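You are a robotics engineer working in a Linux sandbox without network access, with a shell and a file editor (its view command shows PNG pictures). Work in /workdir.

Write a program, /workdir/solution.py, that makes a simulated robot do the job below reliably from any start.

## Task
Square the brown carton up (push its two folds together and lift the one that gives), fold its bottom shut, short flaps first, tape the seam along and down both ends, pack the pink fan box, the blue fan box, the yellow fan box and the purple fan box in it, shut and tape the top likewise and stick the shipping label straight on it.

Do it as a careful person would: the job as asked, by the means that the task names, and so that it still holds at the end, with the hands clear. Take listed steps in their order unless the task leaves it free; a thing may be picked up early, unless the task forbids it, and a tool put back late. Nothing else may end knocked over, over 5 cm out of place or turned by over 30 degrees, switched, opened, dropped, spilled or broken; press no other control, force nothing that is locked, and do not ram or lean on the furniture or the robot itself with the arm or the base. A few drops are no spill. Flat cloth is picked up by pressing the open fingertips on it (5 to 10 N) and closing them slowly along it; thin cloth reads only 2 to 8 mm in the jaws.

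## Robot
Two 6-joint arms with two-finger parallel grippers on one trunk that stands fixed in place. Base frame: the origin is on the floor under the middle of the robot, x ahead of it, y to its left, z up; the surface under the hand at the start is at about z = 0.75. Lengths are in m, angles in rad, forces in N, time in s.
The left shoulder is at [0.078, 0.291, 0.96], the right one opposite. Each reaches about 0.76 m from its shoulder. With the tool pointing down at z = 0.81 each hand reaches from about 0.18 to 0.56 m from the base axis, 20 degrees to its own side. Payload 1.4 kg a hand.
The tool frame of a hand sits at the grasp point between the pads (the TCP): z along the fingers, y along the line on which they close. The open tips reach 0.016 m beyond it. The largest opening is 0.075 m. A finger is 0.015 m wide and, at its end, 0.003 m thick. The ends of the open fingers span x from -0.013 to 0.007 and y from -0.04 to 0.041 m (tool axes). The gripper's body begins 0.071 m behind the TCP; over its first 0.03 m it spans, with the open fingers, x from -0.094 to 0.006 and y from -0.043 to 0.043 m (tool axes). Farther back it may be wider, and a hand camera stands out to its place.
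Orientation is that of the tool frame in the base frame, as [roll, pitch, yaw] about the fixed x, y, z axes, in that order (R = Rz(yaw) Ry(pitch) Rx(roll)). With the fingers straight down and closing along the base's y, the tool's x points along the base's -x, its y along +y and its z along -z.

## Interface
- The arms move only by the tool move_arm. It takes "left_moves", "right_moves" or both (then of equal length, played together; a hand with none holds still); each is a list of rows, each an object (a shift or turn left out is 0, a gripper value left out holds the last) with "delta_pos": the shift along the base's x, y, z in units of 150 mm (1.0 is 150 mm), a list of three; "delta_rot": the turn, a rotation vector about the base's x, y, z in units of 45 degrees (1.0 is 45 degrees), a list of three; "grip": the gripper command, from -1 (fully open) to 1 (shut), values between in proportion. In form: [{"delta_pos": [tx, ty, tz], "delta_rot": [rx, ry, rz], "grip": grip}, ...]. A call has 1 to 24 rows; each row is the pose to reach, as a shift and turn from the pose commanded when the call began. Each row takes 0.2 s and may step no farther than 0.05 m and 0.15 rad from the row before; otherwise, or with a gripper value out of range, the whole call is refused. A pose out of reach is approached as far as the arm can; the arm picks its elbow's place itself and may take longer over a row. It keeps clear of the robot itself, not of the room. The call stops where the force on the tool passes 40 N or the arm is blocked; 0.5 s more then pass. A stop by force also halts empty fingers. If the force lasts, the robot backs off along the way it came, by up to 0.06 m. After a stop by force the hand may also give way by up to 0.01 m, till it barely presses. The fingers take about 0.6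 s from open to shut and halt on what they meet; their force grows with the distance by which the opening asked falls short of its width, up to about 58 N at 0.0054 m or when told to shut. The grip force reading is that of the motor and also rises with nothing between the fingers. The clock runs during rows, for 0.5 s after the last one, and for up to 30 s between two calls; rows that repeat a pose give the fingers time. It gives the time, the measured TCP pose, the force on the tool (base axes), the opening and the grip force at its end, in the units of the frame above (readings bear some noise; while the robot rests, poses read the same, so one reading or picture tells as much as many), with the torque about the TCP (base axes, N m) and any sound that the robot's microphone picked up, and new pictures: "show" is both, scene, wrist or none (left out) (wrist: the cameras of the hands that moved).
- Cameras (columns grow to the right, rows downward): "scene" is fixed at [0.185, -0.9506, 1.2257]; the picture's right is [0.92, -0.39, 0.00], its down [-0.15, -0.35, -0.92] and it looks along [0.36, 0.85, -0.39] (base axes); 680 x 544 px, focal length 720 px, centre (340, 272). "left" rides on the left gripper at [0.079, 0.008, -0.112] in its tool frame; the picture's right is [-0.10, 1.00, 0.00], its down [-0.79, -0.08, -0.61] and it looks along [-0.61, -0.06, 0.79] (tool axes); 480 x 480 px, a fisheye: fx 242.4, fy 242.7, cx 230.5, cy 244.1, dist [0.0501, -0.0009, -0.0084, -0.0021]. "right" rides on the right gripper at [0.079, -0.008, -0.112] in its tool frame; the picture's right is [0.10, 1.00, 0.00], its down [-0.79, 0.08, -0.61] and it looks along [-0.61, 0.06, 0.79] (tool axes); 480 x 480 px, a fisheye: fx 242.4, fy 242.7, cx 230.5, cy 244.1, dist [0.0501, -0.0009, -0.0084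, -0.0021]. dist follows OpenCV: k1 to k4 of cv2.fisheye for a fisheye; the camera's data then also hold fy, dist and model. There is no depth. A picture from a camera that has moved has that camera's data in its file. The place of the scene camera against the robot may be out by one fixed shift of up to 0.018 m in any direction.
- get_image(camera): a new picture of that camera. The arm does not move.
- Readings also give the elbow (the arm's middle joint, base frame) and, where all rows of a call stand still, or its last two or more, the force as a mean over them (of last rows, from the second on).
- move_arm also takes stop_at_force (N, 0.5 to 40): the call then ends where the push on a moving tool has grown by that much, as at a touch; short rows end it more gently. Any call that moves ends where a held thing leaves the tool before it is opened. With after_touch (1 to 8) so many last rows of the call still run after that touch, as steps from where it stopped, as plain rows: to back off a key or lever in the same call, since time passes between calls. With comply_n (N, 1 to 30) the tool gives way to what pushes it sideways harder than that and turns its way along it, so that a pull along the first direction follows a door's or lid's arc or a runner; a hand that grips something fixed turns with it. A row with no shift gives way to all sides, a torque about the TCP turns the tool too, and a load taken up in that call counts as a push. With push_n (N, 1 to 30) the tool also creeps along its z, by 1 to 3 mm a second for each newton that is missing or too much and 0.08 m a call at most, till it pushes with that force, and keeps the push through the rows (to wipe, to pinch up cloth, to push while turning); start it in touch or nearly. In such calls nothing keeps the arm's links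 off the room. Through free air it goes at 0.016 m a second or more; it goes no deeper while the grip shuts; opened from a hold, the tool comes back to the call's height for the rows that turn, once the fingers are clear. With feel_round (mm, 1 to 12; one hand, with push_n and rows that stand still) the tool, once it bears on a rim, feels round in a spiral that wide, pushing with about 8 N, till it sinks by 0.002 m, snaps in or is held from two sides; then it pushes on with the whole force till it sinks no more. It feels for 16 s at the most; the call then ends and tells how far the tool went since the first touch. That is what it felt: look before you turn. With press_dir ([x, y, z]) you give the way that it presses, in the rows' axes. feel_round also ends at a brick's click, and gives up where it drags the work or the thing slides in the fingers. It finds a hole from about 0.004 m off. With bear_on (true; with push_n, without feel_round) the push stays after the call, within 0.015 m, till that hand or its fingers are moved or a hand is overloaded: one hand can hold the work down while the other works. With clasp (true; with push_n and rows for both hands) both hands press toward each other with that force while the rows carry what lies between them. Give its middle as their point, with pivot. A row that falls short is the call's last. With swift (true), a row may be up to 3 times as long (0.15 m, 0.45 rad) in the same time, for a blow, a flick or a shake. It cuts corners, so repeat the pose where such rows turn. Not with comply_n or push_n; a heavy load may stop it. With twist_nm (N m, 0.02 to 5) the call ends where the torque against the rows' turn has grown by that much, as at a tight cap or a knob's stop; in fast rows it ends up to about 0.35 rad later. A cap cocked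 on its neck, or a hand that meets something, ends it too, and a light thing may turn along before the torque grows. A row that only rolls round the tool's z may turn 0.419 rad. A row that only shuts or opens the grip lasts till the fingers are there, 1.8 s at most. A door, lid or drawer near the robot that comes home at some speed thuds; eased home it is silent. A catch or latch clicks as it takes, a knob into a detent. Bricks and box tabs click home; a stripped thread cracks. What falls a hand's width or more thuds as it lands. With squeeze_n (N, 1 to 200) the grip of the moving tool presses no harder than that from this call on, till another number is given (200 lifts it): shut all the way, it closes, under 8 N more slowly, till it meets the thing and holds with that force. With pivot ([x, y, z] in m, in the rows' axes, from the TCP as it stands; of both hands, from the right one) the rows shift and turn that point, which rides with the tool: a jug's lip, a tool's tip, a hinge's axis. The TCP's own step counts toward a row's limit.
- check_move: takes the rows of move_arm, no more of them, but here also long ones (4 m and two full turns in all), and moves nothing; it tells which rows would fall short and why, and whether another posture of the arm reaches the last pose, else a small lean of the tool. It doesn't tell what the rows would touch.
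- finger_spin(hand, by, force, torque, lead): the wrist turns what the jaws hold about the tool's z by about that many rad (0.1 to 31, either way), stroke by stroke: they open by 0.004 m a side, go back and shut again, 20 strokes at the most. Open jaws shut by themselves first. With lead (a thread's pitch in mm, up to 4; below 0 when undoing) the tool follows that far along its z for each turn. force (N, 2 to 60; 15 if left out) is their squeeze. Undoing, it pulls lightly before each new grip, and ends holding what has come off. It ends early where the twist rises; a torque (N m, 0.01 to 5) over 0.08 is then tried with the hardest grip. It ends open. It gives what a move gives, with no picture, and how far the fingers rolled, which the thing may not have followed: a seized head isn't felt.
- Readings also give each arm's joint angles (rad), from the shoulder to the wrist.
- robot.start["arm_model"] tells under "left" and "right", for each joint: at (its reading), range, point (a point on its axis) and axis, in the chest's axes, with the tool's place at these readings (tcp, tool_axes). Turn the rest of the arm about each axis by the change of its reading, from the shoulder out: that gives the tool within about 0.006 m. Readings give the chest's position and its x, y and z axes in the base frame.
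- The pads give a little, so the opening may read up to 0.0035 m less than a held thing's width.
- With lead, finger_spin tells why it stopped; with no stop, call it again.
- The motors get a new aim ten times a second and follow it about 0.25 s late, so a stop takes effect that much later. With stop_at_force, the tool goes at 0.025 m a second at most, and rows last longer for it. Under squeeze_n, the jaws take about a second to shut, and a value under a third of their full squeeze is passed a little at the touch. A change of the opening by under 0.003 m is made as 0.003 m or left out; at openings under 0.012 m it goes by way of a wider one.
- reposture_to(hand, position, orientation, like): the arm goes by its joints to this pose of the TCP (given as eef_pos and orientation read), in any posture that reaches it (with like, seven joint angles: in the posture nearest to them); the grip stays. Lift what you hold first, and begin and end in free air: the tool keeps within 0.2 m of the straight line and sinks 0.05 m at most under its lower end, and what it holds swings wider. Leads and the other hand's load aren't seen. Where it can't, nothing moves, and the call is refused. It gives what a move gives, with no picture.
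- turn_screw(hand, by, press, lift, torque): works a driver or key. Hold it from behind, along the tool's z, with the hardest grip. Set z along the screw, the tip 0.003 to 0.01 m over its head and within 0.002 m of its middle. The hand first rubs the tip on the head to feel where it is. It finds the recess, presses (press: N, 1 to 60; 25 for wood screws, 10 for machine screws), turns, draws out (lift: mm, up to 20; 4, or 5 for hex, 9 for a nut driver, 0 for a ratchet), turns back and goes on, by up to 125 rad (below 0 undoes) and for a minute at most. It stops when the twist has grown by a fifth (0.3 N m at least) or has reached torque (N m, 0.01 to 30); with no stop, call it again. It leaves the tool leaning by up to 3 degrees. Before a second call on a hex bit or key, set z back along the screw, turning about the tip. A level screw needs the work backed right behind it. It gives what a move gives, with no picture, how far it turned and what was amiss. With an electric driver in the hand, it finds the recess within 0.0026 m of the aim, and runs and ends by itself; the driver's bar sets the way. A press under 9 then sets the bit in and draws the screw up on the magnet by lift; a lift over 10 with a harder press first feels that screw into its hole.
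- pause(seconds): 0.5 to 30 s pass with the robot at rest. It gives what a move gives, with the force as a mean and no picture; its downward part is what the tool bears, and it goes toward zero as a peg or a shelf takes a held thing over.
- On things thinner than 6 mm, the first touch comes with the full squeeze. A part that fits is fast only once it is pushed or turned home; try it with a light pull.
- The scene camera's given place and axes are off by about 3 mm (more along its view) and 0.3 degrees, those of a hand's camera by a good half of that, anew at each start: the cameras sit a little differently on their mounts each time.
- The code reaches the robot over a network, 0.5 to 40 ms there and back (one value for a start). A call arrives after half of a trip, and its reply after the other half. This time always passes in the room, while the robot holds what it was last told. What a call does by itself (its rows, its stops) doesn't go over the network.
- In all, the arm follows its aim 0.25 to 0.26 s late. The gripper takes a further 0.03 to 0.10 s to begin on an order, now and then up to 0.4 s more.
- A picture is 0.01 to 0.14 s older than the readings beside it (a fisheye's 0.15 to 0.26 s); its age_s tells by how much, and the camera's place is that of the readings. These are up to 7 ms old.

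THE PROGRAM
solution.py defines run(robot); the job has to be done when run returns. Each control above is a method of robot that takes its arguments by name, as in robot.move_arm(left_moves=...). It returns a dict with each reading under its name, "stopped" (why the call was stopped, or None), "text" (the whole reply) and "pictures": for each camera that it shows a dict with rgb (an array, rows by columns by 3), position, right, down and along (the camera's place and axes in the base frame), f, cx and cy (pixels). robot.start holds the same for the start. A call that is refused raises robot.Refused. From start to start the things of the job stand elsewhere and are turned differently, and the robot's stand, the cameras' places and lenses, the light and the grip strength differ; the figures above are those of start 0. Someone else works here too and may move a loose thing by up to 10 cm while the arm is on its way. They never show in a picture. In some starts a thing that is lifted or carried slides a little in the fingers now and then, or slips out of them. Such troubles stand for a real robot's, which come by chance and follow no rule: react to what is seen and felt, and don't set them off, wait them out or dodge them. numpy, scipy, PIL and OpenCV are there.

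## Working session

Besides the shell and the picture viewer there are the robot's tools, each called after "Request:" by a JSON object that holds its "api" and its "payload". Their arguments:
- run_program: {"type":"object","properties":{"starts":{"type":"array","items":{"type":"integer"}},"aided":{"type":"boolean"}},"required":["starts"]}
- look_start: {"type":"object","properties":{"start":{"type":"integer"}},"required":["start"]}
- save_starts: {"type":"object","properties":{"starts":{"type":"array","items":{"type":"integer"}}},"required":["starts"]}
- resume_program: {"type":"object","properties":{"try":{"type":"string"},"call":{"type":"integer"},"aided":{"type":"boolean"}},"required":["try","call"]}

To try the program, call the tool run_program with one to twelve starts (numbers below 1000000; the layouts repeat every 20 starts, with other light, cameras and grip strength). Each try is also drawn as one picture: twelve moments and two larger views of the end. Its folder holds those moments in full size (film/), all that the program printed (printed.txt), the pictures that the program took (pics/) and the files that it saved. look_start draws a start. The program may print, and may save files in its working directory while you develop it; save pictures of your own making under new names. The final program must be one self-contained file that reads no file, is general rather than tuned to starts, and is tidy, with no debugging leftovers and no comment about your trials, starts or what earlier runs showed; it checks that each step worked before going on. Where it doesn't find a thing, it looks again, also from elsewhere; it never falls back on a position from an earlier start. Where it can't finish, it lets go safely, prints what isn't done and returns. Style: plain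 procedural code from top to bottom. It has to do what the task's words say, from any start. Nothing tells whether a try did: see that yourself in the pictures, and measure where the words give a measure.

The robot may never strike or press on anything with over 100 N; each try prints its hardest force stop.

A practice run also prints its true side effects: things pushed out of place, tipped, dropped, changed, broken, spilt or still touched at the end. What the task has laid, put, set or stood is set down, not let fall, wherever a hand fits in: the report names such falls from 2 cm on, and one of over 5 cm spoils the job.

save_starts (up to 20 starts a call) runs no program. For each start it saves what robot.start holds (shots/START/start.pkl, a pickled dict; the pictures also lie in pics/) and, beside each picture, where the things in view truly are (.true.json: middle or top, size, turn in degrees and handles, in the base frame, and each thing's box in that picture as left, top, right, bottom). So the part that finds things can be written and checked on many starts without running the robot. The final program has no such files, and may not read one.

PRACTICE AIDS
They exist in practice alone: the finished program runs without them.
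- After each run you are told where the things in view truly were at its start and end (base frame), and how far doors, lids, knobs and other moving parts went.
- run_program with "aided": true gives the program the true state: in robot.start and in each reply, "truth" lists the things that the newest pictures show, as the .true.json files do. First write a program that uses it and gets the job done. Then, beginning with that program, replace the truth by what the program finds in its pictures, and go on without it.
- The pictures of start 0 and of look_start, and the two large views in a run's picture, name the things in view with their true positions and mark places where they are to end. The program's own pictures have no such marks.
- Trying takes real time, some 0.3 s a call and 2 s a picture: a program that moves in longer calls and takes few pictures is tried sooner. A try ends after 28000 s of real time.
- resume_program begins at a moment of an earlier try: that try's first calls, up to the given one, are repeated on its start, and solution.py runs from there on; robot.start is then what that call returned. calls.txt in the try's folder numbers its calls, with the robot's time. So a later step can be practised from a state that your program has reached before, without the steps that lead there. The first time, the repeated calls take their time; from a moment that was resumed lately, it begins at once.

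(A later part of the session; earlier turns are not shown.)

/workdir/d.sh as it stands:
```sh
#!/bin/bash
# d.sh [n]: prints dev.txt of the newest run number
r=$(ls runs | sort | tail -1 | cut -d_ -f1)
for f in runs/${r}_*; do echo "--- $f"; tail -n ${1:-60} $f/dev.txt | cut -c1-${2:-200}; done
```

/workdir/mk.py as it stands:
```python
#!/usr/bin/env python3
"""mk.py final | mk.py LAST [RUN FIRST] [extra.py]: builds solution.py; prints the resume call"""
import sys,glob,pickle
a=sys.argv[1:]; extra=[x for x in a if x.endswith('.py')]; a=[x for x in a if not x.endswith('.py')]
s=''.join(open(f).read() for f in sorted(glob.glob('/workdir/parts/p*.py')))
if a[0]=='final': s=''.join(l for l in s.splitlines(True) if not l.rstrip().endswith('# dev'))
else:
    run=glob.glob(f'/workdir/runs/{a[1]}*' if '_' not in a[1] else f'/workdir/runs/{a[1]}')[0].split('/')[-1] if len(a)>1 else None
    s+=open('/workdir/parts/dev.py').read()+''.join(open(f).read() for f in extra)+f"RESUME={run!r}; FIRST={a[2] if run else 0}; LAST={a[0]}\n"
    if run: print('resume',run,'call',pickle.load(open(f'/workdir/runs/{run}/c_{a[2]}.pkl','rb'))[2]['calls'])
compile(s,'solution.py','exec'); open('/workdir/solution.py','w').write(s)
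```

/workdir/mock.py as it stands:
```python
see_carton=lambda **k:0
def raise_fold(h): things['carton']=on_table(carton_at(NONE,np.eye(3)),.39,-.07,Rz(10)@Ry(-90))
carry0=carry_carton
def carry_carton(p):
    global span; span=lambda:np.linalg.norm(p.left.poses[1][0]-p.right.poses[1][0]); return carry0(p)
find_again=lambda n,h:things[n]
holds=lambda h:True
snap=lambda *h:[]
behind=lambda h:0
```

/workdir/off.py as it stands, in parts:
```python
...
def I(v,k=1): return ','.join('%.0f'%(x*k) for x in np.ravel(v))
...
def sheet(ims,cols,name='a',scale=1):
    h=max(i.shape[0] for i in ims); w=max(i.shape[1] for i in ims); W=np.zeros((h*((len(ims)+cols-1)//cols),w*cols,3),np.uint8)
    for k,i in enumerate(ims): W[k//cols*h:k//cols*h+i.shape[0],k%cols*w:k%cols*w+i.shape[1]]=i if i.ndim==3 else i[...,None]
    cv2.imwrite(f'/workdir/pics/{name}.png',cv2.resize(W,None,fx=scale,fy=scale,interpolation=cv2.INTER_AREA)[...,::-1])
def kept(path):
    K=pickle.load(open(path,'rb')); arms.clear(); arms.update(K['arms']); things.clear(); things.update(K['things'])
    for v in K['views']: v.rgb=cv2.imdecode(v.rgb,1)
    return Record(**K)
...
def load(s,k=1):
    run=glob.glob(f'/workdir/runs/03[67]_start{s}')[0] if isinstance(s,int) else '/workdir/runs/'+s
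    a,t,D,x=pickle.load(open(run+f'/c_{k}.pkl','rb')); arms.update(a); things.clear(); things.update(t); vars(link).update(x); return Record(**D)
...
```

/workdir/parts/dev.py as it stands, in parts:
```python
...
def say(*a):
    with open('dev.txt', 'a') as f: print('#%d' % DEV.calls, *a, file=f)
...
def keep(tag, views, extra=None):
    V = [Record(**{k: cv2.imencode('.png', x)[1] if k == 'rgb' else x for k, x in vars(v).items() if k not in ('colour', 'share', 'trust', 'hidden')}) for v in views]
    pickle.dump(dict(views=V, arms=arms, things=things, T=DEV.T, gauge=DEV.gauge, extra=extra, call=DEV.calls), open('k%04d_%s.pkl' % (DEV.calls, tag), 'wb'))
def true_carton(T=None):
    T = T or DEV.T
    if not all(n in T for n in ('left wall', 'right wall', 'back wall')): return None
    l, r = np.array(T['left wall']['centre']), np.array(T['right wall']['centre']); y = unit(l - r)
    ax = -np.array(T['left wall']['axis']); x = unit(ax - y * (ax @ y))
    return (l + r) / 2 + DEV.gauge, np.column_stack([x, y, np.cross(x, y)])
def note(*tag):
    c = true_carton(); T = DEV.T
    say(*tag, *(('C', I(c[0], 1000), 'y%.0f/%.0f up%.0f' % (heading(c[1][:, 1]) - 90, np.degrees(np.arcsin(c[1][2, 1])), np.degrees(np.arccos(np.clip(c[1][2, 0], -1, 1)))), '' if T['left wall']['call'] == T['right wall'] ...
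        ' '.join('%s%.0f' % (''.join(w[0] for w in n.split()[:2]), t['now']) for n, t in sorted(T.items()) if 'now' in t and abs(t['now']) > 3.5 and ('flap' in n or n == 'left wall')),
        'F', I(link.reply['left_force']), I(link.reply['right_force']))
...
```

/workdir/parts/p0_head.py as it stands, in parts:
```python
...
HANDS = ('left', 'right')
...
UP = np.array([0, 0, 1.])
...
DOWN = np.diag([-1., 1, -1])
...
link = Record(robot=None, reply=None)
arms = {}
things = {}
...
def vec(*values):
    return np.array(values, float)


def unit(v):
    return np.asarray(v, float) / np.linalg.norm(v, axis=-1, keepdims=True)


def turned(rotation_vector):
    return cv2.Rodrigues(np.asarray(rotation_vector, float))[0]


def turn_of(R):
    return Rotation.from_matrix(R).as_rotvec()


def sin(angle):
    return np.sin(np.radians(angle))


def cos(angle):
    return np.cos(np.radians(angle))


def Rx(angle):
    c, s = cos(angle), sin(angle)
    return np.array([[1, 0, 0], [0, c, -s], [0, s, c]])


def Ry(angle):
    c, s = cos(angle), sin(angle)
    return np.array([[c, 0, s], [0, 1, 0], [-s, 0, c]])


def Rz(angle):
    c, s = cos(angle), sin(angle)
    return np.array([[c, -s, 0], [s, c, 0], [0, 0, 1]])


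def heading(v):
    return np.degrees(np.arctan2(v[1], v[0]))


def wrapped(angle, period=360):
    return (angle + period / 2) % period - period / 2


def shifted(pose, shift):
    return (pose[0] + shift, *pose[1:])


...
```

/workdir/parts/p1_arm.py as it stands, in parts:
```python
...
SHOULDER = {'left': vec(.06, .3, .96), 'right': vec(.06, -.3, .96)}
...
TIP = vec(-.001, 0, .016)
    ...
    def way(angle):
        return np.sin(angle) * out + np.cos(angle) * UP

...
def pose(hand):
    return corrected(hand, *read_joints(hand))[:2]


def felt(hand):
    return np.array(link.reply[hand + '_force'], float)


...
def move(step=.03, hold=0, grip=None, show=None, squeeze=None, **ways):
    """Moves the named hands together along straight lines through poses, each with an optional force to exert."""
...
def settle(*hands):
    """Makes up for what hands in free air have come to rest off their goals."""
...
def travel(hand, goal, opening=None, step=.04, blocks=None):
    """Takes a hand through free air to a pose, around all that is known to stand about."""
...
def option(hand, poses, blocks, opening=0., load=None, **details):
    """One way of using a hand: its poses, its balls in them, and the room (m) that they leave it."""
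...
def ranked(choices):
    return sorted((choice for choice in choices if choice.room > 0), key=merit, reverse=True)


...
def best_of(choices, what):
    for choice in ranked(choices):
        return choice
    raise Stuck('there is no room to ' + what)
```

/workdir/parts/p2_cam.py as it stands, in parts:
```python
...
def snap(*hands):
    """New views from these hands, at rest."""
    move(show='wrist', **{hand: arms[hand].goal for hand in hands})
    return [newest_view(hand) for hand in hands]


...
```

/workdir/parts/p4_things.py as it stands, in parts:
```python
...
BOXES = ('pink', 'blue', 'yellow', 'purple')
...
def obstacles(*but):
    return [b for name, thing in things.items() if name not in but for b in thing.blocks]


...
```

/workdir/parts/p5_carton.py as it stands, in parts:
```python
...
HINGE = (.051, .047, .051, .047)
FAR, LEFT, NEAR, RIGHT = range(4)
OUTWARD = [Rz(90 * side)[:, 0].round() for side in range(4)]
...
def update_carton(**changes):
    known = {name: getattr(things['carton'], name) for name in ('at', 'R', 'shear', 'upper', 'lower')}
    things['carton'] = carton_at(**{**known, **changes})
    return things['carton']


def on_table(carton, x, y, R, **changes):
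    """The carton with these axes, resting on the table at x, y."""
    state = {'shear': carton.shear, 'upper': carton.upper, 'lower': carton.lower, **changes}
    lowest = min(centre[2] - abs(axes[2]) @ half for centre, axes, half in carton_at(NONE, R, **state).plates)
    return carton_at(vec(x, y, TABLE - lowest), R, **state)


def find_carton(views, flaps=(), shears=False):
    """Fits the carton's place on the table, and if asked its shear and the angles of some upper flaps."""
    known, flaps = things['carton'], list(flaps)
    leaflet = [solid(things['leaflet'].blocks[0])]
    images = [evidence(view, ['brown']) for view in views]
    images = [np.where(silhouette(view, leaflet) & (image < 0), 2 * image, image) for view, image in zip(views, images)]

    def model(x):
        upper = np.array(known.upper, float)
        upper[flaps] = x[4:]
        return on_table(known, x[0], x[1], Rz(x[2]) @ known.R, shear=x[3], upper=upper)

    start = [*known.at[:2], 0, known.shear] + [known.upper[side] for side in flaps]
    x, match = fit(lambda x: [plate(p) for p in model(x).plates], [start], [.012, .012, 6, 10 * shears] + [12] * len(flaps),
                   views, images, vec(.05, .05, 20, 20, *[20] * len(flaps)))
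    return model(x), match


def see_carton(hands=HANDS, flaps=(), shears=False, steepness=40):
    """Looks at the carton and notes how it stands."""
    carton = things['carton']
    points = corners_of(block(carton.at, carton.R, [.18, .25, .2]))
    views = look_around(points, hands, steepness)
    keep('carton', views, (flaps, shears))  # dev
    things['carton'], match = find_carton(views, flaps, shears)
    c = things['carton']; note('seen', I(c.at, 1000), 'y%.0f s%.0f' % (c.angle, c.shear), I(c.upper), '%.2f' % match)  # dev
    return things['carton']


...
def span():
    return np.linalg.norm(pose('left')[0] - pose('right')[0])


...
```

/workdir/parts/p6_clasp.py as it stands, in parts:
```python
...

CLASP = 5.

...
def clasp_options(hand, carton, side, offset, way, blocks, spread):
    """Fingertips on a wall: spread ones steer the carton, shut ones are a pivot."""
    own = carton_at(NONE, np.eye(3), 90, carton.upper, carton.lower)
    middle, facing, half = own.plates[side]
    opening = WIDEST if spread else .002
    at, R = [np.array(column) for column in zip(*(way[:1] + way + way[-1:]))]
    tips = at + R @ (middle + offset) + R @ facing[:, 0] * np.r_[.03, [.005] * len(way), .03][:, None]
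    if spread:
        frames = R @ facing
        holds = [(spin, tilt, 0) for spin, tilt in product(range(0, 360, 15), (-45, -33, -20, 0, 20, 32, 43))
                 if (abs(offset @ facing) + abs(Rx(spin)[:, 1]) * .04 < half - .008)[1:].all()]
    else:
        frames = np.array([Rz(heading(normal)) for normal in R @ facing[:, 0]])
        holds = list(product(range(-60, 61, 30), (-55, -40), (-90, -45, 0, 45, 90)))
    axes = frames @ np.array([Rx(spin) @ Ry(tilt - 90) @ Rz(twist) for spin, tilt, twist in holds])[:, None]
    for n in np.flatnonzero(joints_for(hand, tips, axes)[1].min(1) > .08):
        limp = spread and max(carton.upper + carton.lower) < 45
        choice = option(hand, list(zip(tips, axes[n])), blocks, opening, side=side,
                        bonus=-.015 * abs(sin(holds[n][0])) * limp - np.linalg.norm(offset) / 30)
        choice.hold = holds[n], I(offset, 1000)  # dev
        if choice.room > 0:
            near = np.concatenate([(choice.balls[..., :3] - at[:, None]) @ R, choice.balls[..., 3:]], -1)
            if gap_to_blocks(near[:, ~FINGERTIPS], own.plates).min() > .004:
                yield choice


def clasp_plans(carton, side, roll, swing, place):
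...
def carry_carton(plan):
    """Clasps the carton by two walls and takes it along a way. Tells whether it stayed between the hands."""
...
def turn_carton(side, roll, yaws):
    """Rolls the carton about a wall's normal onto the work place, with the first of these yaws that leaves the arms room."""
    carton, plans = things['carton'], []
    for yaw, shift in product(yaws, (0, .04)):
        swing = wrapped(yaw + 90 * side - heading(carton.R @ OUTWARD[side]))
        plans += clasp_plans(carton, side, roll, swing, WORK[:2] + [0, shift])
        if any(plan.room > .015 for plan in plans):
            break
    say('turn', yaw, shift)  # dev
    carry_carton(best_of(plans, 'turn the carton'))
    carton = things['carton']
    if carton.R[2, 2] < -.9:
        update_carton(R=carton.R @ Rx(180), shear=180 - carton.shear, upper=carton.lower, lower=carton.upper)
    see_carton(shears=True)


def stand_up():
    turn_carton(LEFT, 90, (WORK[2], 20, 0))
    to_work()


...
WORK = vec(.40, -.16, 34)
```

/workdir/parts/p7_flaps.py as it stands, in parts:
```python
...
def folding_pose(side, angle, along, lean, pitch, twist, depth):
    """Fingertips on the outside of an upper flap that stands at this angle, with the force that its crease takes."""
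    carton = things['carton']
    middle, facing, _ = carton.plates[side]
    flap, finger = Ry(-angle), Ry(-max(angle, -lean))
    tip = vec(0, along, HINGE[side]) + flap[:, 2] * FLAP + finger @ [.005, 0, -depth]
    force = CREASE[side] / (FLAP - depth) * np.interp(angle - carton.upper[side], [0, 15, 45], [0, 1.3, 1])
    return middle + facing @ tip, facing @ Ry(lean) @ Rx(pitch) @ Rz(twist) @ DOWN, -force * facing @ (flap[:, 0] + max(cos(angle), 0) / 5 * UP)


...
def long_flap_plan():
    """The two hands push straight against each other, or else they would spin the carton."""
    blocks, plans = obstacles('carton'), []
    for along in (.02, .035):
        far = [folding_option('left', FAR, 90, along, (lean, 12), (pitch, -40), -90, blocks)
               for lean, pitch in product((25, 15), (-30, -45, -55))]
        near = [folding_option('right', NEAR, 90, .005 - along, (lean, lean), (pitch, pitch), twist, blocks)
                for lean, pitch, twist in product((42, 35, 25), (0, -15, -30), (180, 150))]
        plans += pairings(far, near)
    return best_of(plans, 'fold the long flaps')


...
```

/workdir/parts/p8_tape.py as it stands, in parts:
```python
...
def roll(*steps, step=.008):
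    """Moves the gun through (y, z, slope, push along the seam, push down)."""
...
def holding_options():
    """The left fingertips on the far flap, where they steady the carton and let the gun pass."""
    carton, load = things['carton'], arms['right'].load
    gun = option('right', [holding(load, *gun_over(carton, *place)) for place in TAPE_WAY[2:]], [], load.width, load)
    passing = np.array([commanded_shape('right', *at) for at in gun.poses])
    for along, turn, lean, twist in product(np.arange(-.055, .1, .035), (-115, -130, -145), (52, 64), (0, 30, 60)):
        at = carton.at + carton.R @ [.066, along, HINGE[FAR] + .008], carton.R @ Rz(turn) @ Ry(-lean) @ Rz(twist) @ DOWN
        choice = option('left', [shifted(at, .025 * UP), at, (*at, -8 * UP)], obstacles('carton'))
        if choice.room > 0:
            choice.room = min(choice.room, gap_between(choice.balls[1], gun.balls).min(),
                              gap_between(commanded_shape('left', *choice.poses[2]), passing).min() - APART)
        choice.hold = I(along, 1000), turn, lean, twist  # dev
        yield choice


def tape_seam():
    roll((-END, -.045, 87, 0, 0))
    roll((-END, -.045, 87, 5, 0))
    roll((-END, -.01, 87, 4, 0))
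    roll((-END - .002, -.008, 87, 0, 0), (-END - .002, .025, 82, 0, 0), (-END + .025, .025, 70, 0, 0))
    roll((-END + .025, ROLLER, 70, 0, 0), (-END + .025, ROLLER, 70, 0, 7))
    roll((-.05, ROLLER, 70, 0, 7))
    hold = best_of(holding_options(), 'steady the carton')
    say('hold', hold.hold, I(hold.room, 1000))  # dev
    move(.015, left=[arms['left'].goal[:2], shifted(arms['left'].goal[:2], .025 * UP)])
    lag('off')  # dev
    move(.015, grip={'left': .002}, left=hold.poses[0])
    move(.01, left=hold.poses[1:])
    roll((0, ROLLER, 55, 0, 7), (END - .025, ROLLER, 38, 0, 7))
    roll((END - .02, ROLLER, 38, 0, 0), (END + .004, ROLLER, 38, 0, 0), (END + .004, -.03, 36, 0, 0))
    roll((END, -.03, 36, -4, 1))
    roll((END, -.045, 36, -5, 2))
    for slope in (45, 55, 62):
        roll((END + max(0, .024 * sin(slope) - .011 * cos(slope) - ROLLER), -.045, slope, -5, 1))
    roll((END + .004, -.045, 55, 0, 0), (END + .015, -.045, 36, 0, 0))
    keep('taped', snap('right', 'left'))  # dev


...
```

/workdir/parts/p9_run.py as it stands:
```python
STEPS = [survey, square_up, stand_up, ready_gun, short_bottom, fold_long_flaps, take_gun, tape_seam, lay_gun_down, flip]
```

```bash
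cd /workdir && grep -h -A4 " clasp" runs/04[0-6]_*/dev.txt | grep "clasp\|3, 4" | cut -c1-110; cat > t13.py <<'E'
from off import *
L=pickle.load(open('runs/050_start7/log.pkl','rb'))
D=load('050_start7',9)
for r in L:
    if r['call'] in (179,181,182,183,184,185,186,187,210,211,212,213,226,227,228):
        link.reply=r; out=[r['call']]
        for h in HANDS:
            p,R=pose(h); out+=[h[0],I(p,1000),'F',np.round(r[h+'_force'],1),'Mtool',I(R.T@(r[h+'_moment']-np.cross(R@TIP,r[h+'_force'])),100),'y',I(R[:,1],100)]
        print(*out)
E
python3 t13.py
```

```text
#74 clasp 31 ((240, 20, 0), '35,0,0') ((30, -55, -90), '35,0,0') 0.075
#83 [3, 4, 5, 6] 5.0 -3 1,-2,5 -3,0,-6 C 408,-119,942 y26/0 up178  lw87 F -3,5,1 -1,-4,-2
#89 clasp 31 ((180, 32, 0), '35,0,20') ((60, -55, -90), '35,0,20') 0.075
#98 [3, 4, 5, 6] 5.0 -2 2,-1,-2 -3,-3,-5 C 412,-120,934 y44/-0 up179  lw90 F -3,2,-2 -0,-2,-1
#74 clasp 30 ((240, 20, 0), '35,0,0') ((30, -55, -90), '35,0,0') 0.075
#83 [3, 4, 5, 6] 5.0 -3 1,-1,5 -3,-0,-4 C 398,-120,941 y28/-0 up178  lw89 F -2,4,1 -1,-3,-2
#74 clasp 31 ((240, 20, 0), '35,0,0') ((60, -55, -90), '35,0,0') 0.075
#83 [3, 4, 5, 6] 5.0 -3 2,1,4 -2,1,-5 C 397,-159,940 y33/0 up179  lw90 F -3,5,1 1,-2,-1
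179 l 417,-54,947 F [-0.1  0.1  8.3] Mtool -5,6,0 y 99,-16,1 r 338,-17,1105 F [-1.2 -1.9  3.6] Mtool 8,13,-51 y -36,61,-70
181 l 418,-54,947 F [0.5 0.  8.6] Mtool 0,7,1 y 99,-16,1 r 284,83,1053 F [ 0.2 -0.5 -4.3] Mtool -4,-5,26 y -30,51,-80
182 l 416,-56,947 F [-0.2 -1.6  7.9] Mtool 1,4,1 y 99,-17,1 r 284,79,1047 F [-2.   4.4 -3.9] Mtool -15,7,74 y -30,51,-81
183 l 416,-55,947 F [-0.4 -0.2  7.1] Mtool -3,6,1 y 99,-16,1 r 286,73,1028 F [-1.4  2.7 -3.6] Mtool -13,1,65 y -30,48,-82
184 l 417,-55,947 F [-0.1  0.1  7.8] Mtool -2,2,5 y 99,-16,1 r 297,50,1043 F [-1.8  3.7 -5.8] Mtool -7,2,76 y -34,56,-75
185 l 418,-54,947 F [ 0.8 -0.2  7.2] Mtool 5,-1,1 y 99,-16,1 r 312,26,1061 F [-2.5  4.3 -3.5] Mtool -8,2,66 y -39,66,-64
186 l 416,-55,947 F [-0.1 -0.4  7.2] Mtool -6,5,1 y 99,-16,1 r 321,11,1072 F [-2.7  3.9 -3.4] Mtool -12,-6,71 y -42,73,-54
187 l 416,-55,947 F [-0.5 -0.5  7.8] Mtool -2,5,1 y 99,-16,1 r 277,90,1035 F [-0.1 -1.4 -3.3] Mtool -5,-5,24 y -30,51,-81
210 l 489,-121,880 F [ 1.8 -0.3 -0.2] Mtool 2,4,-4 y -1,1,-100 r 346,-238,886 F [-1.7 -0.4  1.3] Mtool -0,2,-4 y 63,52,57
211 l 490,-119,881 F [ 6.4  2.6 -1.7] Mtool 9,9,-6 y -1,0,-100 r 348,-238,885 F [-3.6 -4.4  1.9] Mtool -0,5,1 y 63,53,57
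212 l 490,-119,943 F [ 4.2  3.9 -2.3] Mtool 2,6,4 y -2,1,-100 r 347,-238,948 F [-5.  -2.4 -0.9] Mtool -4,-1,-1 y 63,53,57
213 l 431,-73,952 F [ 0.6  5.  -1.7] Mtool 7,1,2 y -94,34,-1 r 368,-249,949 F [-2.1 -3.6 -1.5] Mtool 3,0,0 y 29,77,57
226 l 448,-81,913 F [ 0.8  6.4 -0.3] Mtool 5,-4,8 y 19,55,-81 r 391,-257,911 F [-1.  -7.4  0.4] Mtool -23,-9,-7 y -67,22,-71
227 l 448,-80,954 F [ 2.5  4.3 -0.4] Mtool 2,-3,1 y 18,56,-81 r 385,-255,951 F [-2.8 -5.3 -2. ] Mtool -5,-3,-6 y -69,23,-68
228 l 489,-117,918 F [ 2.4  5.  -1.2] Mtool 3,-4,5 y 40,43,-81 r 360,-249,924 F [-3.6 -3.7  0.7] Mtool -2,3,-6 y -51,51,69
```

View /workdir/runs/050_start7/film.png

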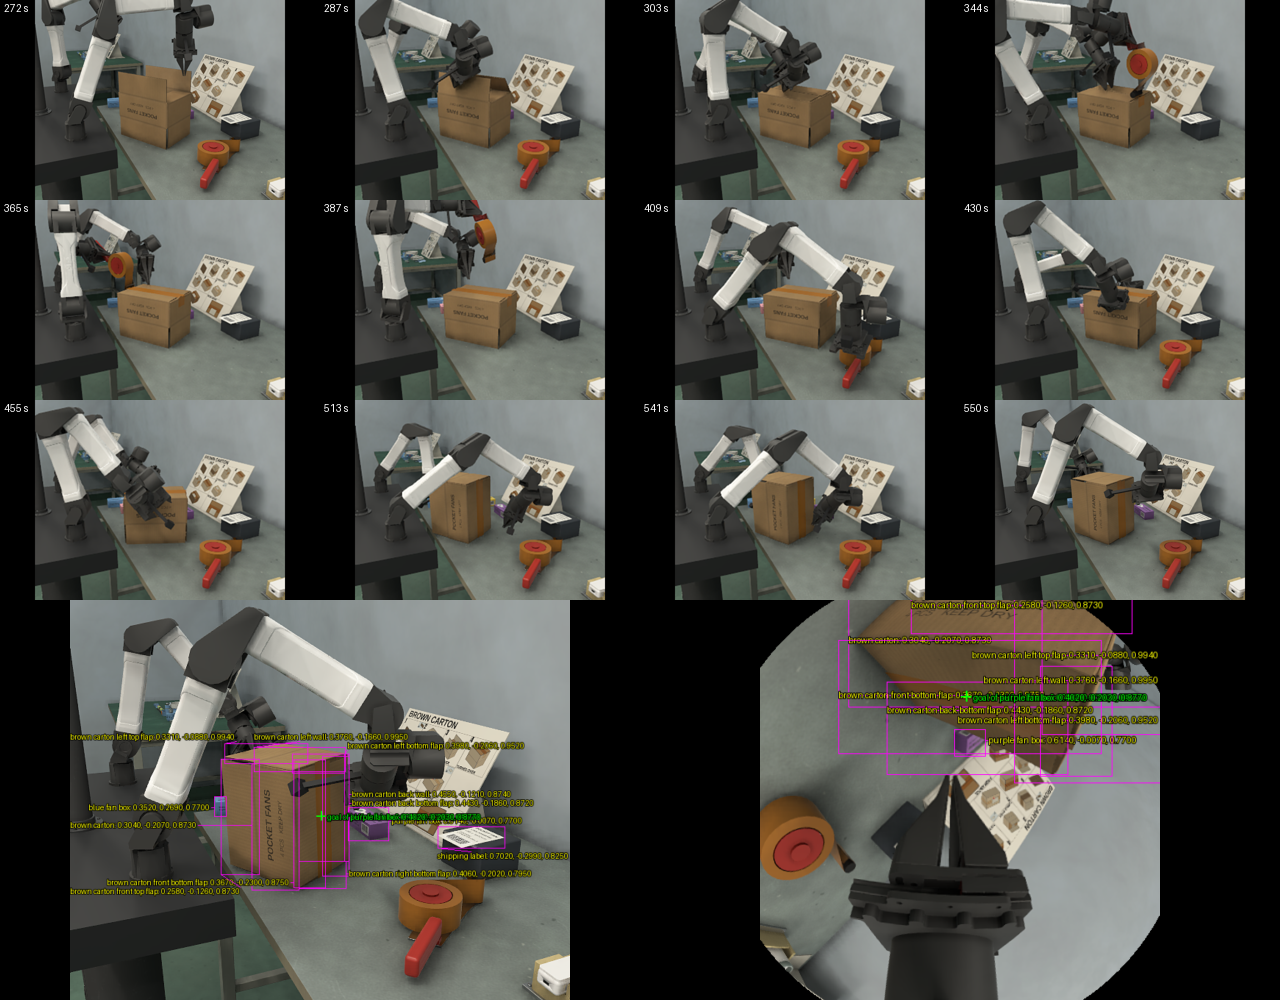

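```bash
cd /workdir && cat > x1.py <<'E'
def test():
    see_carton()
    for force in (10,5):
        carton=things['carton']
        plan=best_of(clasp_plans(carton, FAR, 90, wrapped(70 - heading(carton.R @ OUTWARD[FAR])), WORK[:2]),'x')
        hands = (plan.left, plan.right); width = np.linalg.norm(plan.left.poses[1][0] - plan.right.poses[1][0])
        def go(numbers, force, sink=0., step=.01, tell=True):
            move(step, **{c.hand: [(*shifted(c.poses[n], -sink * UP), -force * plan.way[n - 1][1] @ OUTWARD[c.side]) for n in numbers] for c in hands})
            if tell: note(list(numbers), force, I(span() - width, 1000), *[I(pose(h)[0] - arms[h].goal[0], 1000) for h in HANDS], I(np.degrees(turn_of(pose('left')[1].T@arms['left'].goal[1]))))
        say('clasp', I(plan.room, 1000), plan.left.hold, plan.right.hold, plan.left.opening)
        for c in hands: travel(c.hand, c.poses[0], opening=c.opening)
        settle(*HANDS)
        go([1],.5,tell=False); go([1],force,tell=False)
        for n in (2,3,4,5,6): go([n],force)
        keep('roll',snap(*HANDS))
        go([5,4,3,2],force); go([1],force,tell=False)
        move(.01, **{c.hand: [pose(c.hand), c.poses[0]] for c in hands})
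        see_carton()
STEPS[9]=test
E
./mk.py 9 050_start7 9 x1.py
```

```text
resume 050_start7 call 201
```

Request:
{"api": "resume_program", "payload": {"try": "050_start7", "call": 201, "aided": true}}

```text
start 7: the program ran to its end; ended at 497 s after 42 calls; force stops 0; side effects: none; picture: runs/051_start7/film.png
truly, at the start (base frame, m): brown carton middle [0.376, -0.057, 0.752], turned -81.0 degrees; pink fan box middle [0.393, 0.149, 0.77], turned 171.0 degrees; brown carton inside top [0.332, -0.064, 0.838], turned -81.0 degrees; blue fan box middle [0.352, 0.269, 0.77], turned 172.0 degrees; yellow fan box middle [0.578, 0.168, 0.77], turned -1.0 degrees; purple fan box middle [0.614, -0.007, 0.77], turned -91.0 degrees; shipping label middle [0.702, -0.299, 0.825], turned -86.0 degrees; brown carton front bottom flap middle [0.283, -0.071, 0.752], turned to 0.0 degrees (shut 90.0, open 0.0); brown carton left bottom flap middle [0.281, -0.036, 0.759], turned to 0.0 degrees (shut 90.0, open 0.0); brown carton left wall middle [0.37, -0.022, 0.759], turned to 2.0 degrees (shut 90.0, open 0.0); brown carton back bottom flap middle [0.309, -0.239, 0.762], turned to 0.0 degrees (shut 90.0, open 0.0); brown carton back wall middle [0.402, -0.225, 0.762], turned to 178.0 degrees (shut 90.0, open 0.0); brown carton left top flap middle [0.459, -0.009, 0.759], turned to 0.0 degrees (shut 90.0, open 0.0); brown carton front top flap middle [0.468, -0.043, 0.752], turned to 0.0 degrees (shut 90.0, open 0.0); brown carton right bottom flap middle [0.318, -0.273, 0.755], turned to -0.0 degrees (shut 90.0, open 0.0); brown carton right wall middle [0.407, -0.26, 0.755], turned to 2.0 degrees (shut 90.0, open 0.0)
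truly, at the end (base frame, m): brown carton middle [0.363, -0.243, 0.886], turned -41.0 degrees; pink fan box middle [0.393, 0.151, 0.77], turned 173.0 degrees; brown carton inside top [0.419, -0.178, 0.931], turned -41.0 degrees; blue fan box middle [0.352, 0.269, 0.77], turned 172.0 degrees; yellow fan box middle [0.578, 0.168, 0.77], turned -1.0 degrees; purple fan box middle [0.614, -0.007, 0.77], turned -91.0 degrees; shipping label middle [0.702, -0.299, 0.825], turned -86.0 degrees; brown carton back wall middle [0.481, -0.116, 0.886], turned to 92.3 degrees (shut 90.0, open 0.0); brown carton back bottom flap middle [0.453, -0.149, 0.937], turned to 89.9 degrees (shut 90.0, open 0.0); brown carton front bottom flap middle [0.391, -0.211, 0.937], turned to 90.1 degrees (shut 90.0, open 0.0); brown carton left bottom flap middle [0.361, -0.13, 0.931], turned to 93.5 degrees (shut 90.0, open 0.0); brown carton left wall middle [0.33, -0.1, 0.886], turned to 87.7 degrees (shut 90.0, open 0.0); brown carton back top flap middle [0.481, -0.117, 0.793], turned to 1.3 degrees (shut 90.0, open 0.0); brown carton right bottom flap middle [0.483, -0.23, 0.931], turned to 92.6 degrees (shut 90.0, open 0.0); brown carton left top flap middle [0.33, -0.101, 0.797], turned to 1.0 degrees (shut 90.0, open 0.0); brown carton right wall middle [0.514, -0.26, 0.886], turned to 87.7 degrees (shut 90.0, open 0.0)
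truly, parts that move: brown carton front bottom flap turns from 90 (shut) to 0 (open) degrees: 0 at the start, 0 to 90.4 on the way, 90.1 at the end; brown carton left bottom flap turns from 90 (shut) to 0 (open) degrees: 0 at the start, 0 to 93.7 on the way, 93.5 at the end; brown carton left wall turns from 90 (shut) to 0 (open) degrees: 2 at the start, 2 to 87.7 on the way, 87.7 at the end; brown carton back bottom flap turns from 90 (shut) to 0 (open) degrees: 0 at the start, 0 to 90.3 on the way, 89.9 at the end; brown carton back wall turns from 90 (shut) to 0 (open) degrees: 178 at the start, 92.3 to 178 on the way, 92.3 at the end; brown carton left top flap turns from 90 (shut) to 0 (open) degrees: 0 at the start, 0 to 1.1 on the way, 1 at the end; brown carton front top flap turns from 90 (shut) to 0 (open) degrees: 0 at the start, -1.4 to 1.4 on the way, -0.7 at the end; brown carton right bottom flap turns from 90 (shut) to 0 (open) degrees: -0 at the start, -0 to 93 on the way, 92.6 at the end
```

```bash
cd /workdir && ./d.sh 90 | sed 's/bb90 fb90 lb9. lw88 rb9.//'
```

```text
--- runs/051_start7
#201 == 9 test t=408
#205 seen 420,-178,887 y40 s91 90,90,90,90 0.93 C 420,-177,886 y41/0 up180   F 1,-1,0 1,0,1
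#205 clasp 31 ((270, -45, 0), '0,0,0') ((0, -55, -90), '0,0,0') 0.075
#211 [2] 10 1 -3,1,-10 -2,-2,-5 0,-0,1 C 418,-180,950 y41/1 up179   F 9,6,-1 -9,-8,-1
#212 [3] 10 0 -3,1,-12 -1,-1,-3 1,-1,1 C 415,-175,948 y47/23 up157   F 5,7,-2 -7,-7,-1
#213 [4] 10 1 -3,1,-10 -2,-1,-4 0,-1,1 C 410,-171,944 y52/31 up149   F 6,7,-2 -7,-7,-1
#214 [5] 10 0 -3,-0,-3 -1,-2,-4 -0,-0,0 C 405,-167,945 y60/31 up149   F 2,10,-1 -5,-8,-2
#215 [6] 10 0 -3,-1,-0 -0,-2,-3 -0,-0,-0 C 400,-163,946 y69/30 up150   F 2,10,-1 -4,-7,-1
#218 [5, 4, 3, 2] 10 -0 -5,-1,1 1,-7,-6 -0,-1,1 C 421,-185,948 y41/-26 up154   F 5,9,1 -6,-9,-1
#224 seen 424,-179,887 y45 s91 90,90,90,90 0.92 C 428,-181,886 y46/0 up180   F 1,-0,-0 -1,-0,-1
#224 clasp 32 ((270, -45, 0), '0,0,0') ((0, -55, -90), '0,0,0') 0.075
#230 [2] 5 2 -1,1,-11 -1,-1,-2 0,0,1 C 427,-183,950 y45/0 up180   F 4,5,-0 -3,-4,-0
#231 [3] 5 2 -1,2,-6 -3,-0,-4 -0,-0,1 C 420,-178,944 y50/16 up164   F 7,2,-0 -4,-4,-2
#232 [4] 5 2 -2,1,-9 -4,0,-3 1,-0,1 C 416,-175,941 y54/16 up164   F 5,4,-1 -5,-3,-2
#233 [5] 5 1 -2,1,-4 -2,-1,-2 0,0,-0 C 410,-171,939 y60/15 up164   F -1,5,-2 -2,-4,-0
#234 [6] 5 2 -2,1,-4 -1,-2,-2 0,1,-0 C 402,-165,935 y67/21 up158   F -0,5,-1 -3,-3,-1
#237 [5, 4, 3, 2] 5 1 -3,-2,-0 -3,-4,-5 0,-0,1 C 427,-187,944 y46/-22 up158   F 1,4,1 -4,-4,-1
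#243 seen 428,-180,887 y48 s91 90,90,90,90 0.91 C 427,-180,886 y49/0 up180   F 0,-0,-0 -0,0,-1
#243 END t=496
```

```bash
cd /workdir && rm -f pics/a.png; cat > t13.py <<'E'
from off import *
K=kept(sorted(glob.glob('runs/051_start7/k*roll.pkl'))[0])
print([v.opening for v in K.views])
sheet([v.rgb for v in K.views],2)
L=pickle.load(open('runs/051_start7/log.pkl','rb'))
for r in L:
    if r['call'] in range(211,219):
        link.reply=r; out=[r['call']]
        for h in HANDS:
            p,R=pose(h); n=unit(pose('right')[0]-pose('left')[0]); out+=[h[0],r[h+'_gripper_width'],'Mn',I(n@(r[h+'_moment']-np.cross(R@TIP,r[h+'_force'])),1000)]
        print(*out)
E
python3 t13.py
```

```text
[0.0749, 0.0006]
211 l 0.075 Mn -5 r 0.0004 Mn -15
212 l 0.075 Mn 32 r 0.0004 Mn -8
213 l 0.0749 Mn 58 r 0.0006 Mn 69
214 l 0.0749 Mn 92 r 0.0006 Mn 21
215 l 0.0749 Mn 40 r 0.0006 Mn 17
216 l 0.0749 Mn 71 r 0.0006 Mn 30
217 l 0.0749 Mn -48 r 0.0004 Mn 19
218 l 0.0749 Mn -65 r 0.0004 Mn -23
```

View /workdir/pics/a.png

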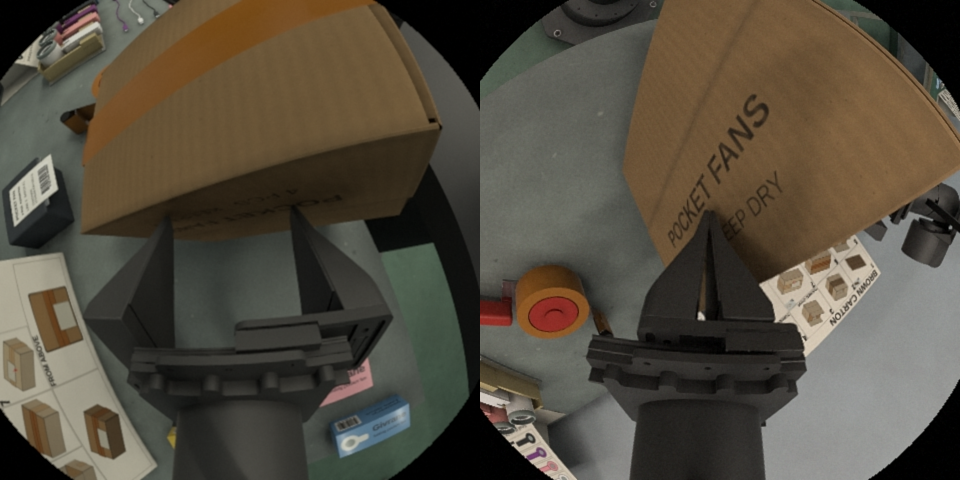

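```bash
cd /workdir && cat > x1.py <<'E'
def test():
    c=things['carton']=on_table(things['carton'],.420,-.177,Rz(41),shear=90)
    top=lambda x,y,z=0: c.at+c.R@[x,y,HINGE[FAR]+.005+z]
    Rr=c.R@Ry(-20)@Rx(20)@DOWN
    travel('right',(top(-.04,-.07,.03),Rr),opening=.002); settle('right'); move(.01,right=[(top(-.04,-.07),Rr),(top(-.04,-.07),Rr,-22*UP)])
    for twist,lean,op in [(0,10,.002),(0,30,.002),(0,40,.002),(0,50,.002),(0,62,.002),(0,45,.04),(0,30,.04),(0,10,.04),(45,30,.002),(45,55,.002),(90,15,.002),(90,30,.002),(90,55,.002),(-90,40,.002),(0,-20,.002),(0,-35,.002)]:
        R=c.R@Rz(-130)@Ry(-lean)@Rz(twist)@DOWN; p=top(.05,.06)
        try:
            travel('left',(p+.03*UP,R),opening=op); settle('left')
            move(.01,left=[(p,R),(p,R,-10*UP)]); out=[]
            for s in (1,-1):
                f=c.R@vec(0,6*s,0)
                move(.006,left=(p,R,-10*UP+f),right=(top(-.04,-.07),Rr,-22*UP-f))
                out+=[(c.R.T@(pose('left')[0]-p))[1]*1000,(c.R.T@felt('left'))[1]]
            say(twist,lean,op,'slide',I(out[0]-out[2]),'F %.1f'%((out[3]-out[1])/2),I(true_carton()[0],1000))
            move(.01,left=[(p,R,-10*UP),(p,R),(p+.03*UP,R)],right=[(top(-.04,-.07),Rr,-22*UP)]*3)
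        except Stuck as e: say(twist,lean,e)
STEPS[9]=test
E
./mk.py 9 050_start7 9 x1.py;  python3 dry.py "$(cat mock.py)" | grep -v slide
```

```text
resume 050_start7 call 201
#201 == 9 test t=411
#204 0 10 the left hand cannot reach [ 0.383 -0.061  0.947]
#205 0 30 the left hand cannot reach [ 0.418 -0.099  0.973]
#226 0 30 the left hand cannot reach [ 0.418 -0.099  0.973]
#226 0 10 the left hand cannot reach [ 0.387 -0.07   0.958]
#226 45 30 the left hand cannot reach [ 0.418 -0.099  0.973]
#231 90 15 the left hand cannot reach [ 0.389 -0.075  0.955]
#232 90 30 the left hand cannot reach [ 0.418 -0.099  0.973]
#232 90 55 the left hand cannot reach [ 0.417 -0.098  0.972]
#232 -90 40 the left hand cannot reach [ 0.417 -0.098  0.972]
#232 0 -20 the left hand cannot reach [ 0.417 -0.098  0.972]
#232 0 -35 the left hand cannot reach [ 0.417 -0.098  0.972]
#232 END t=494
```

Request:
{"api": "resume_program", "payload": {"try": "050_start7", "call": 201, "aided": true}}

```text
start 7: the program ran to its end; ended at 501 s after 45 calls; force stops 0; side effects: ec carton front bottom is still touched; picture: runs/052_start7/film.png
truly, at the start (base frame, m): brown carton middle [0.376, -0.057, 0.752], turned -81.0 degrees; pink fan box middle [0.393, 0.149, 0.77], turned 171.0 degrees; brown carton inside top [0.332, -0.064, 0.838], turned -81.0 degrees; blue fan box middle [0.352, 0.269, 0.77], turned 172.0 degrees; yellow fan box middle [0.578, 0.168, 0.77], turned -1.0 degrees; purple fan box middle [0.614, -0.007, 0.77], turned -91.0 degrees; shipping label middle [0.702, -0.299, 0.825], turned -86.0 degrees; brown carton front bottom flap middle [0.283, -0.071, 0.752], turned to 0.0 degrees (shut 90.0, open 0.0); brown carton left bottom flap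 middle [0.281, -0.036, 0.759], turned to 0.0 degrees (shut 90.0, open 0.0); brown carton left wall middle [0.37, -0.022, 0.759], turned to 2.0 degrees (shut 90.0, open 0.0); brown carton back bottom flap middle [0.309, -0.239, 0.762], turned to 0.0 degrees (shut 90.0, open 0.0); brown carton back wall middle [0.402, -0.225, 0.762], turned to 178.0 degrees (shut 90.0, open 0.0); brown carton left top flap middle [0.459, -0.009, 0.759], turned to 0.0 degrees (shut 90.0, open 0.0); brown carton front top flap middle [0.468, -0.043, 0.752], turned to 0.0 degrees (shut 90.0, open 0.0); brown carton right bottom flap middle [0.318, -0.273, 0.755], turned to -0.0 degrees (shut 90.0, open 0.0); brown carton right wall middle [0.407, -0.26, 0.755], turned to 2.0 degrees (shut 90.0, open 0.0)
truly, at the end (base frame, m): brown carton middle [0.347, -0.233, 0.886], turned -49.0 degrees; pink fan box middle [0.393, 0.151, 0.77], turned 173.0 degrees; brown carton inside top [0.412, -0.176, 0.931], turned -49.0 degrees; blue fan box middle [0.352, 0.269, 0.77], turned 172.0 degrees; shipping label middle [0.702, -0.299, 0.825], turned -86.0 degrees; brown carton right bottom flap middle [0.467, -0.237, 0.931], turned to 92.8 degrees (shut 90.0, open 0.0); brown carton front bottom flap middle [0.379, -0.205, 0.937], turned to 90.4 degrees (shut 90.0, open 0.0); brown carton left bottom flap middle [0.361, -0.12, 0.93], turned to 93.6 degrees (shut 90.0, open 0.0); brown carton back bottom flap middle [0.449, -0.152, 0.937], turned to 90.2 degrees (shut 90.0, open 0.0); brown carton right wall middle [0.494, -0.27, 0.886], turned to 87.7 degrees (shut 90.0, open 0.0); brown carton back wall middle [0.482, -0.124, 0.886], turned to 92.3 degrees (shut 90.0, open 0.0); brown carton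 left wall middle [0.334, -0.087, 0.886], turned to 87.7 degrees (shut 90.0, open 0.0); brown carton right top flap middle [0.494, -0.27, 0.796], turned to -0.0 degrees (shut 90.0, open 0.0); brown carton front top flap middle [0.348, -0.232, 0.793], turned to 1.8 degrees (shut 90.0, open 0.0); brown carton left top flap middle [0.335, -0.087, 0.797], turned to 1.0 degrees (shut 90.0, open 0.0); brown carton back top flap middle [0.482, -0.124, 0.793], turned to -0.2 degrees (shut 90.0, open 0.0)
truly, parts that move: brown carton front bottom flap turns from 90 (shut) to 0 (open) degrees: 0 at the start, 0 to 90.4 on the way, 90.4 at the end; brown carton left bottom flap turns from 90 (shut) to 0 (open) degrees: 0 at the start, 0 to 93.6 on the way, 93.6 at the end; brown carton left wall turns from 90 (shut) to 0 (open) degrees: 2 at the start, 2 to 87.7 on the way, 87.7 at the end; brown carton back bottom flap turns from 90 (shut) to 0 (open) degrees: 0 at the start, 0 to 90.2 on the way, 90.2 at the end; brown carton back wall turns from 90 (shut) to 0 (open) degrees: 178 at the start, 92.3 to 178 on the way, 92.3 at the end; brown carton left top flap turns from 90 (shut) to 0 (open) degrees: 0 at the start, 0 to 1.1 on the way, 1 at the end; brown carton front top flap turns from 90 (shut) to 0 (open) degrees: 0 at the start, 0 to 1.8 on the way, 1.8 at the end; brown carton right bottom flap turns from 90 (shut) to 0 (open) degrees: -0 at the start, -0 to 92.9 on the way, 92.8 at the end
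```

```bash
cd /workdir && ./d.sh 90
```

```text
--- runs/052_start7
#201 == 9 test t=408
#207 0 10 the left hand cannot reach [ 0.383 -0.061  0.947]
#214 0 30 0.002 slide -0 F 5.6 420,-177,886
#222 0 40 0.002 slide -1 F 6.8 420,-178,886
#229 0 50 0.002 slide 39 F 1.0 420,-178,886
#237 0 62 0.002 slide 28 F 1.6 420,-178,886
#244 0 45 0.04 slide -1 F 5.4 419,-178,886
#246 0 30 the left hand cannot reach [ 0.418 -0.099  0.973]
#246 0 10 the left hand cannot reach [ 0.417 -0.097  0.971]
#246 45 30 the left hand cannot reach [ 0.417 -0.097  0.971]
#246 45 55 the left hand cannot reach [ 0.417 -0.097  0.971]
#246 90 15 the left hand cannot reach [ 0.417 -0.097  0.971]
#246 90 30 the left hand cannot reach [ 0.417 -0.097  0.971]
#246 90 55 the left hand cannot reach [ 0.417 -0.097  0.971]
#246 -90 40 the left hand cannot reach [ 0.417 -0.097  0.971]
#246 0 -20 the left hand cannot reach [ 0.417 -0.097  0.971]
#246 0 -35 the left hand cannot reach [ 0.417 -0.097  0.971]
#246 END t=501
```

```bash
cd /workdir
python3 - <<'E'
import re
def sub(p,*pairs):
    s=open('parts/'+p).read()
    for a,b in zip(pairs[::2],pairs[1::2]):
        assert a in s,a
        s=s.replace(a,b)
    open('parts/'+p,'w').write(s)
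open('ed.py','w').write('''def sub(p,*pairs):
    s=open('/workdir/parts/'+p).read()
    for a,b in zip(pairs[::2],pairs[1::2]):
        assert a in s,a
        s=s.replace(a,b)
    open('/workdir/parts/'+p,'w').write(s)
def cut(p,a,b,new):
    s=open('/workdir/parts/'+p).read()
    i=s.index(a); j=s.index(b,i) if b else len(s)
    open('/workdir/parts/'+p,'w').write(s[:i]+new+s[j:])
''')
from ed import *
sub('p7_flaps.py',"-force * facing @ (flap[:, 0] + max(cos(angle), 0) / 5 * UP)","-force * facing @ flap[:, 0]","(lean, 12), (pitch, -40)","(lean, 8), (pitch, -36)")
sub('p8_tape.py',"(*at, -8 * UP)","(*at, -15 * UP)","-.045, 36, -5, 2)","-.045, 36, -4, 2)","slope, -5, 1)","slope, -4, 1)")
sub('p6_clasp.py',"CLASP = 5.","CLASP = 7.","(-45, -33, -20, 0, 20, 32, 43)","(-38, -28, -15, 0, 15, 28, 38)","(-55, -40), (-90","(-55, -38), (-90",
"bonus=-.015 * abs(sin(holds[n][0])) * limp - np.linalg.norm(offset) / 30)","bonus=-.015 * abs(sin(holds[n][0])) * limp - .008 * (holds[n][1] < -45) - np.linalg.norm(offset) / 30)")
cut('p6_clasp.py',"    carry_carton(best_of(plans, 'turn the carton'))","def stand_up","""    plan = best_of(plans, 'turn the carton')
    carry_carton(plan)
    at, R = plan.way[-1]
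    see_carton(shears=True, others=[carton, on_table(carton, *at[:2], R @ turned(OUTWARD[side] * np.radians(-roll)))])
    carton = things['carton']
    if carton.R[2, 2] < -.9:
        update_carton(R=carton.R @ Rx(180), shear=180 - carton.shear, upper=carton.lower, lower=carton.upper)


""")
sub('p5_carton.py',"def find_carton(views, flaps=(), shears=False):","def find_carton(known, views, flaps=(), shears=False):","known, flaps = things['carton'], list(flaps)","flaps = list(flaps)",
"def see_carton(hands=HANDS, flaps=(), shears=False, steepness=40):","def see_carton(hands=HANDS, flaps=(), shears=False, steepness=40, others=()):",
"things['carton'], match = find_carton(views, flaps, shears)","""things['carton'], match = find_carton(carton, views, flaps, shears)
    for other in others if match < .85 else ():
        things['carton'], match = max((things['carton'], match), find_carton(other, views, flaps, shears), key=lambda x: x[1])""")
E
./mk.py 9 046_start7 5 && python3 dry.py "$(cat mock.py)" | grep "FAIL\|END\|clasp\|fold\|hold"
```

```text
resume 046_start7 call 130
#130 == 5 fold_long_flaps t=277
#130 fold left (0.035, (25, 8), (-55, -36), -90) 60
#131 fold right (-0.030000000000000002, (42, 42), (-30, -30), 150) 29
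#166 hold ('85', -130, 64, 0) 15
#187 clasp 5 ((-60, -55, 45), '0,35,0') ((225, 38, 0), '0,35,0') 0.002
#197 clasp 15 ((-60, -55, 45), '0,35,0') ((300, 28, 0), '0,35,0') 0.002
#205 clasp 14 ((165, 28, 0), '35,0,0') ((60, -55, -45), '35,0,0') 0.075
#216 clasp 28 ((165, 28, 0), '0,0,20') ((30, -55, -90), '0,0,20') 0.075
#224 END t=481
```

```bash
cd /workdir && python3 -c "
from ed import *
sub('p6_clasp.py','(-38, -28, -15, 0, 15, 28, 38)','(-41, -32, -20, 0, 20, 32, 41)','(-55, -38), (-90','(-55, -40), (-90')" && cat > t13.py <<'E'
from off import *
D=load('050_start7',9)
c=things['carton']=on_table(things['carton'],.40,-.16,Rz(34),shear=90)
def tab(c,side,roll,yaws):
  for place in ((.40,-.16),(.40,-.12),(.40,-.08),(.36,-.12)):
    row=[]
    for yaw in yaws:
        swing = wrapped(yaw + 90 * side - heading(c.R @ OUTWARD[side]))
        P=ranked(clasp_plans(c,side,roll,swing,vec(*place)))
        row.append('%d:%2.0f%s'%(yaw,P[0].room*1000,'L' if P[0].left.opening>.01 else 'R') if P else '%d: - '%yaw)
    print(place,*row)
tab(c,FAR,90,(50,60,70,80)); print()
c2=on_table(c,.40,-.14,Rz(70)@Rx(90))
tab(c2,FAR,90,(34,45,60,75))
E
time python3 t13.py
```

```text
(0.4, -0.16) 50:11R 60: 7R 70: 9L 80: 8L
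(0.4, -0.12) 50:18R 60: 7R 70: 9L 80: 9L
(0.4, -0.08) 50:20R 60: 9R 70: 9L 80: 9L
(0.36, -0.12) 50:18R 60: 9L 70: 9L 80: 5L

(0.4, -0.16) 34: 3R 45:27R 60:18R 75:16L
(0.4, -0.12) 34: -  45:24R 60:22R 75:21L
(0.4, -0.08) 34: -  45:13R 60:25R 75:18R
(0.36, -0.12) 34: -  45: 1R 60:24R 75:27L
real	0m6.623s
user	0m6.751s
sys	0m0.068s
```

```bash
cd /workdir
cat > t13.py <<'E'
from off import *
for s in range(20):
    load(s); out=[]
    for n in BOXES:
        b=things[n]; blocks=obstacles(n,'carton'); r=[np.linalg.norm((b.at-SHOULDER[h])[:2]) for h in HANDS]
        off=wrapped(b.place[2]-heading(b.at-SHOULDER['left']),180); res='NONE'
        for phi,psi in ((0,0),(12,0),(0,10),(12,10),(22,10),(12,20),(22,20),(22,30),(30,30)):
            O=[option(h,[(b.at+(z+.003)*UP+Rz(b.place[2]+t)@[-dx,0,0],Rz(b.place[2]+t+a*phi)@Rx(c*psi)@Ry(-l)@DOWN) for z in (0,.06)],blocks,.072,k=(h[0],l)) for h in HANDS for t in (0,180) for a in {-1,1} for c in (-1,1) for l in (0,15,30,45,55) for dx in (.015,)]
            O=ranked(O)
            if O: res='%d/%d %s%d %.0f'%(phi,psi,*O[0].k,O[0].room*1000); break
        if not res.startswith('0/0'): out.append('%s r%.2f/%.2f o%.0f %s |'%(n[:2],*r,off,res))
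    print(s,*out)
E
python3 t13.py
```

```text
0
1
2 pu r0.56/0.75 o-75 12/0 l45 21 |
3
4 ye r0.65/0.73 o-80 22/20 r55 6 |
5 ye r0.66/0.74 o80 22/20 l45 9 | pu r0.74/0.66 o-45 22/20 r55 1 |
6
7 pu r0.64/0.63 o-63 12/0 r55 7 |
8
9
10 pu r0.62/0.78 o88 22/10 l55 1 |
11
12
13 ye r0.65/0.57 o-28 12/0 l45 13 |
14 ye r0.67/0.74 o89 22/30 l45 12 |
15 ye r0.66/0.80 o-84 22/30 l30 21 |
16
17 pu r0.72/0.60 o-29 12/0 l55 1 |
18
19
```

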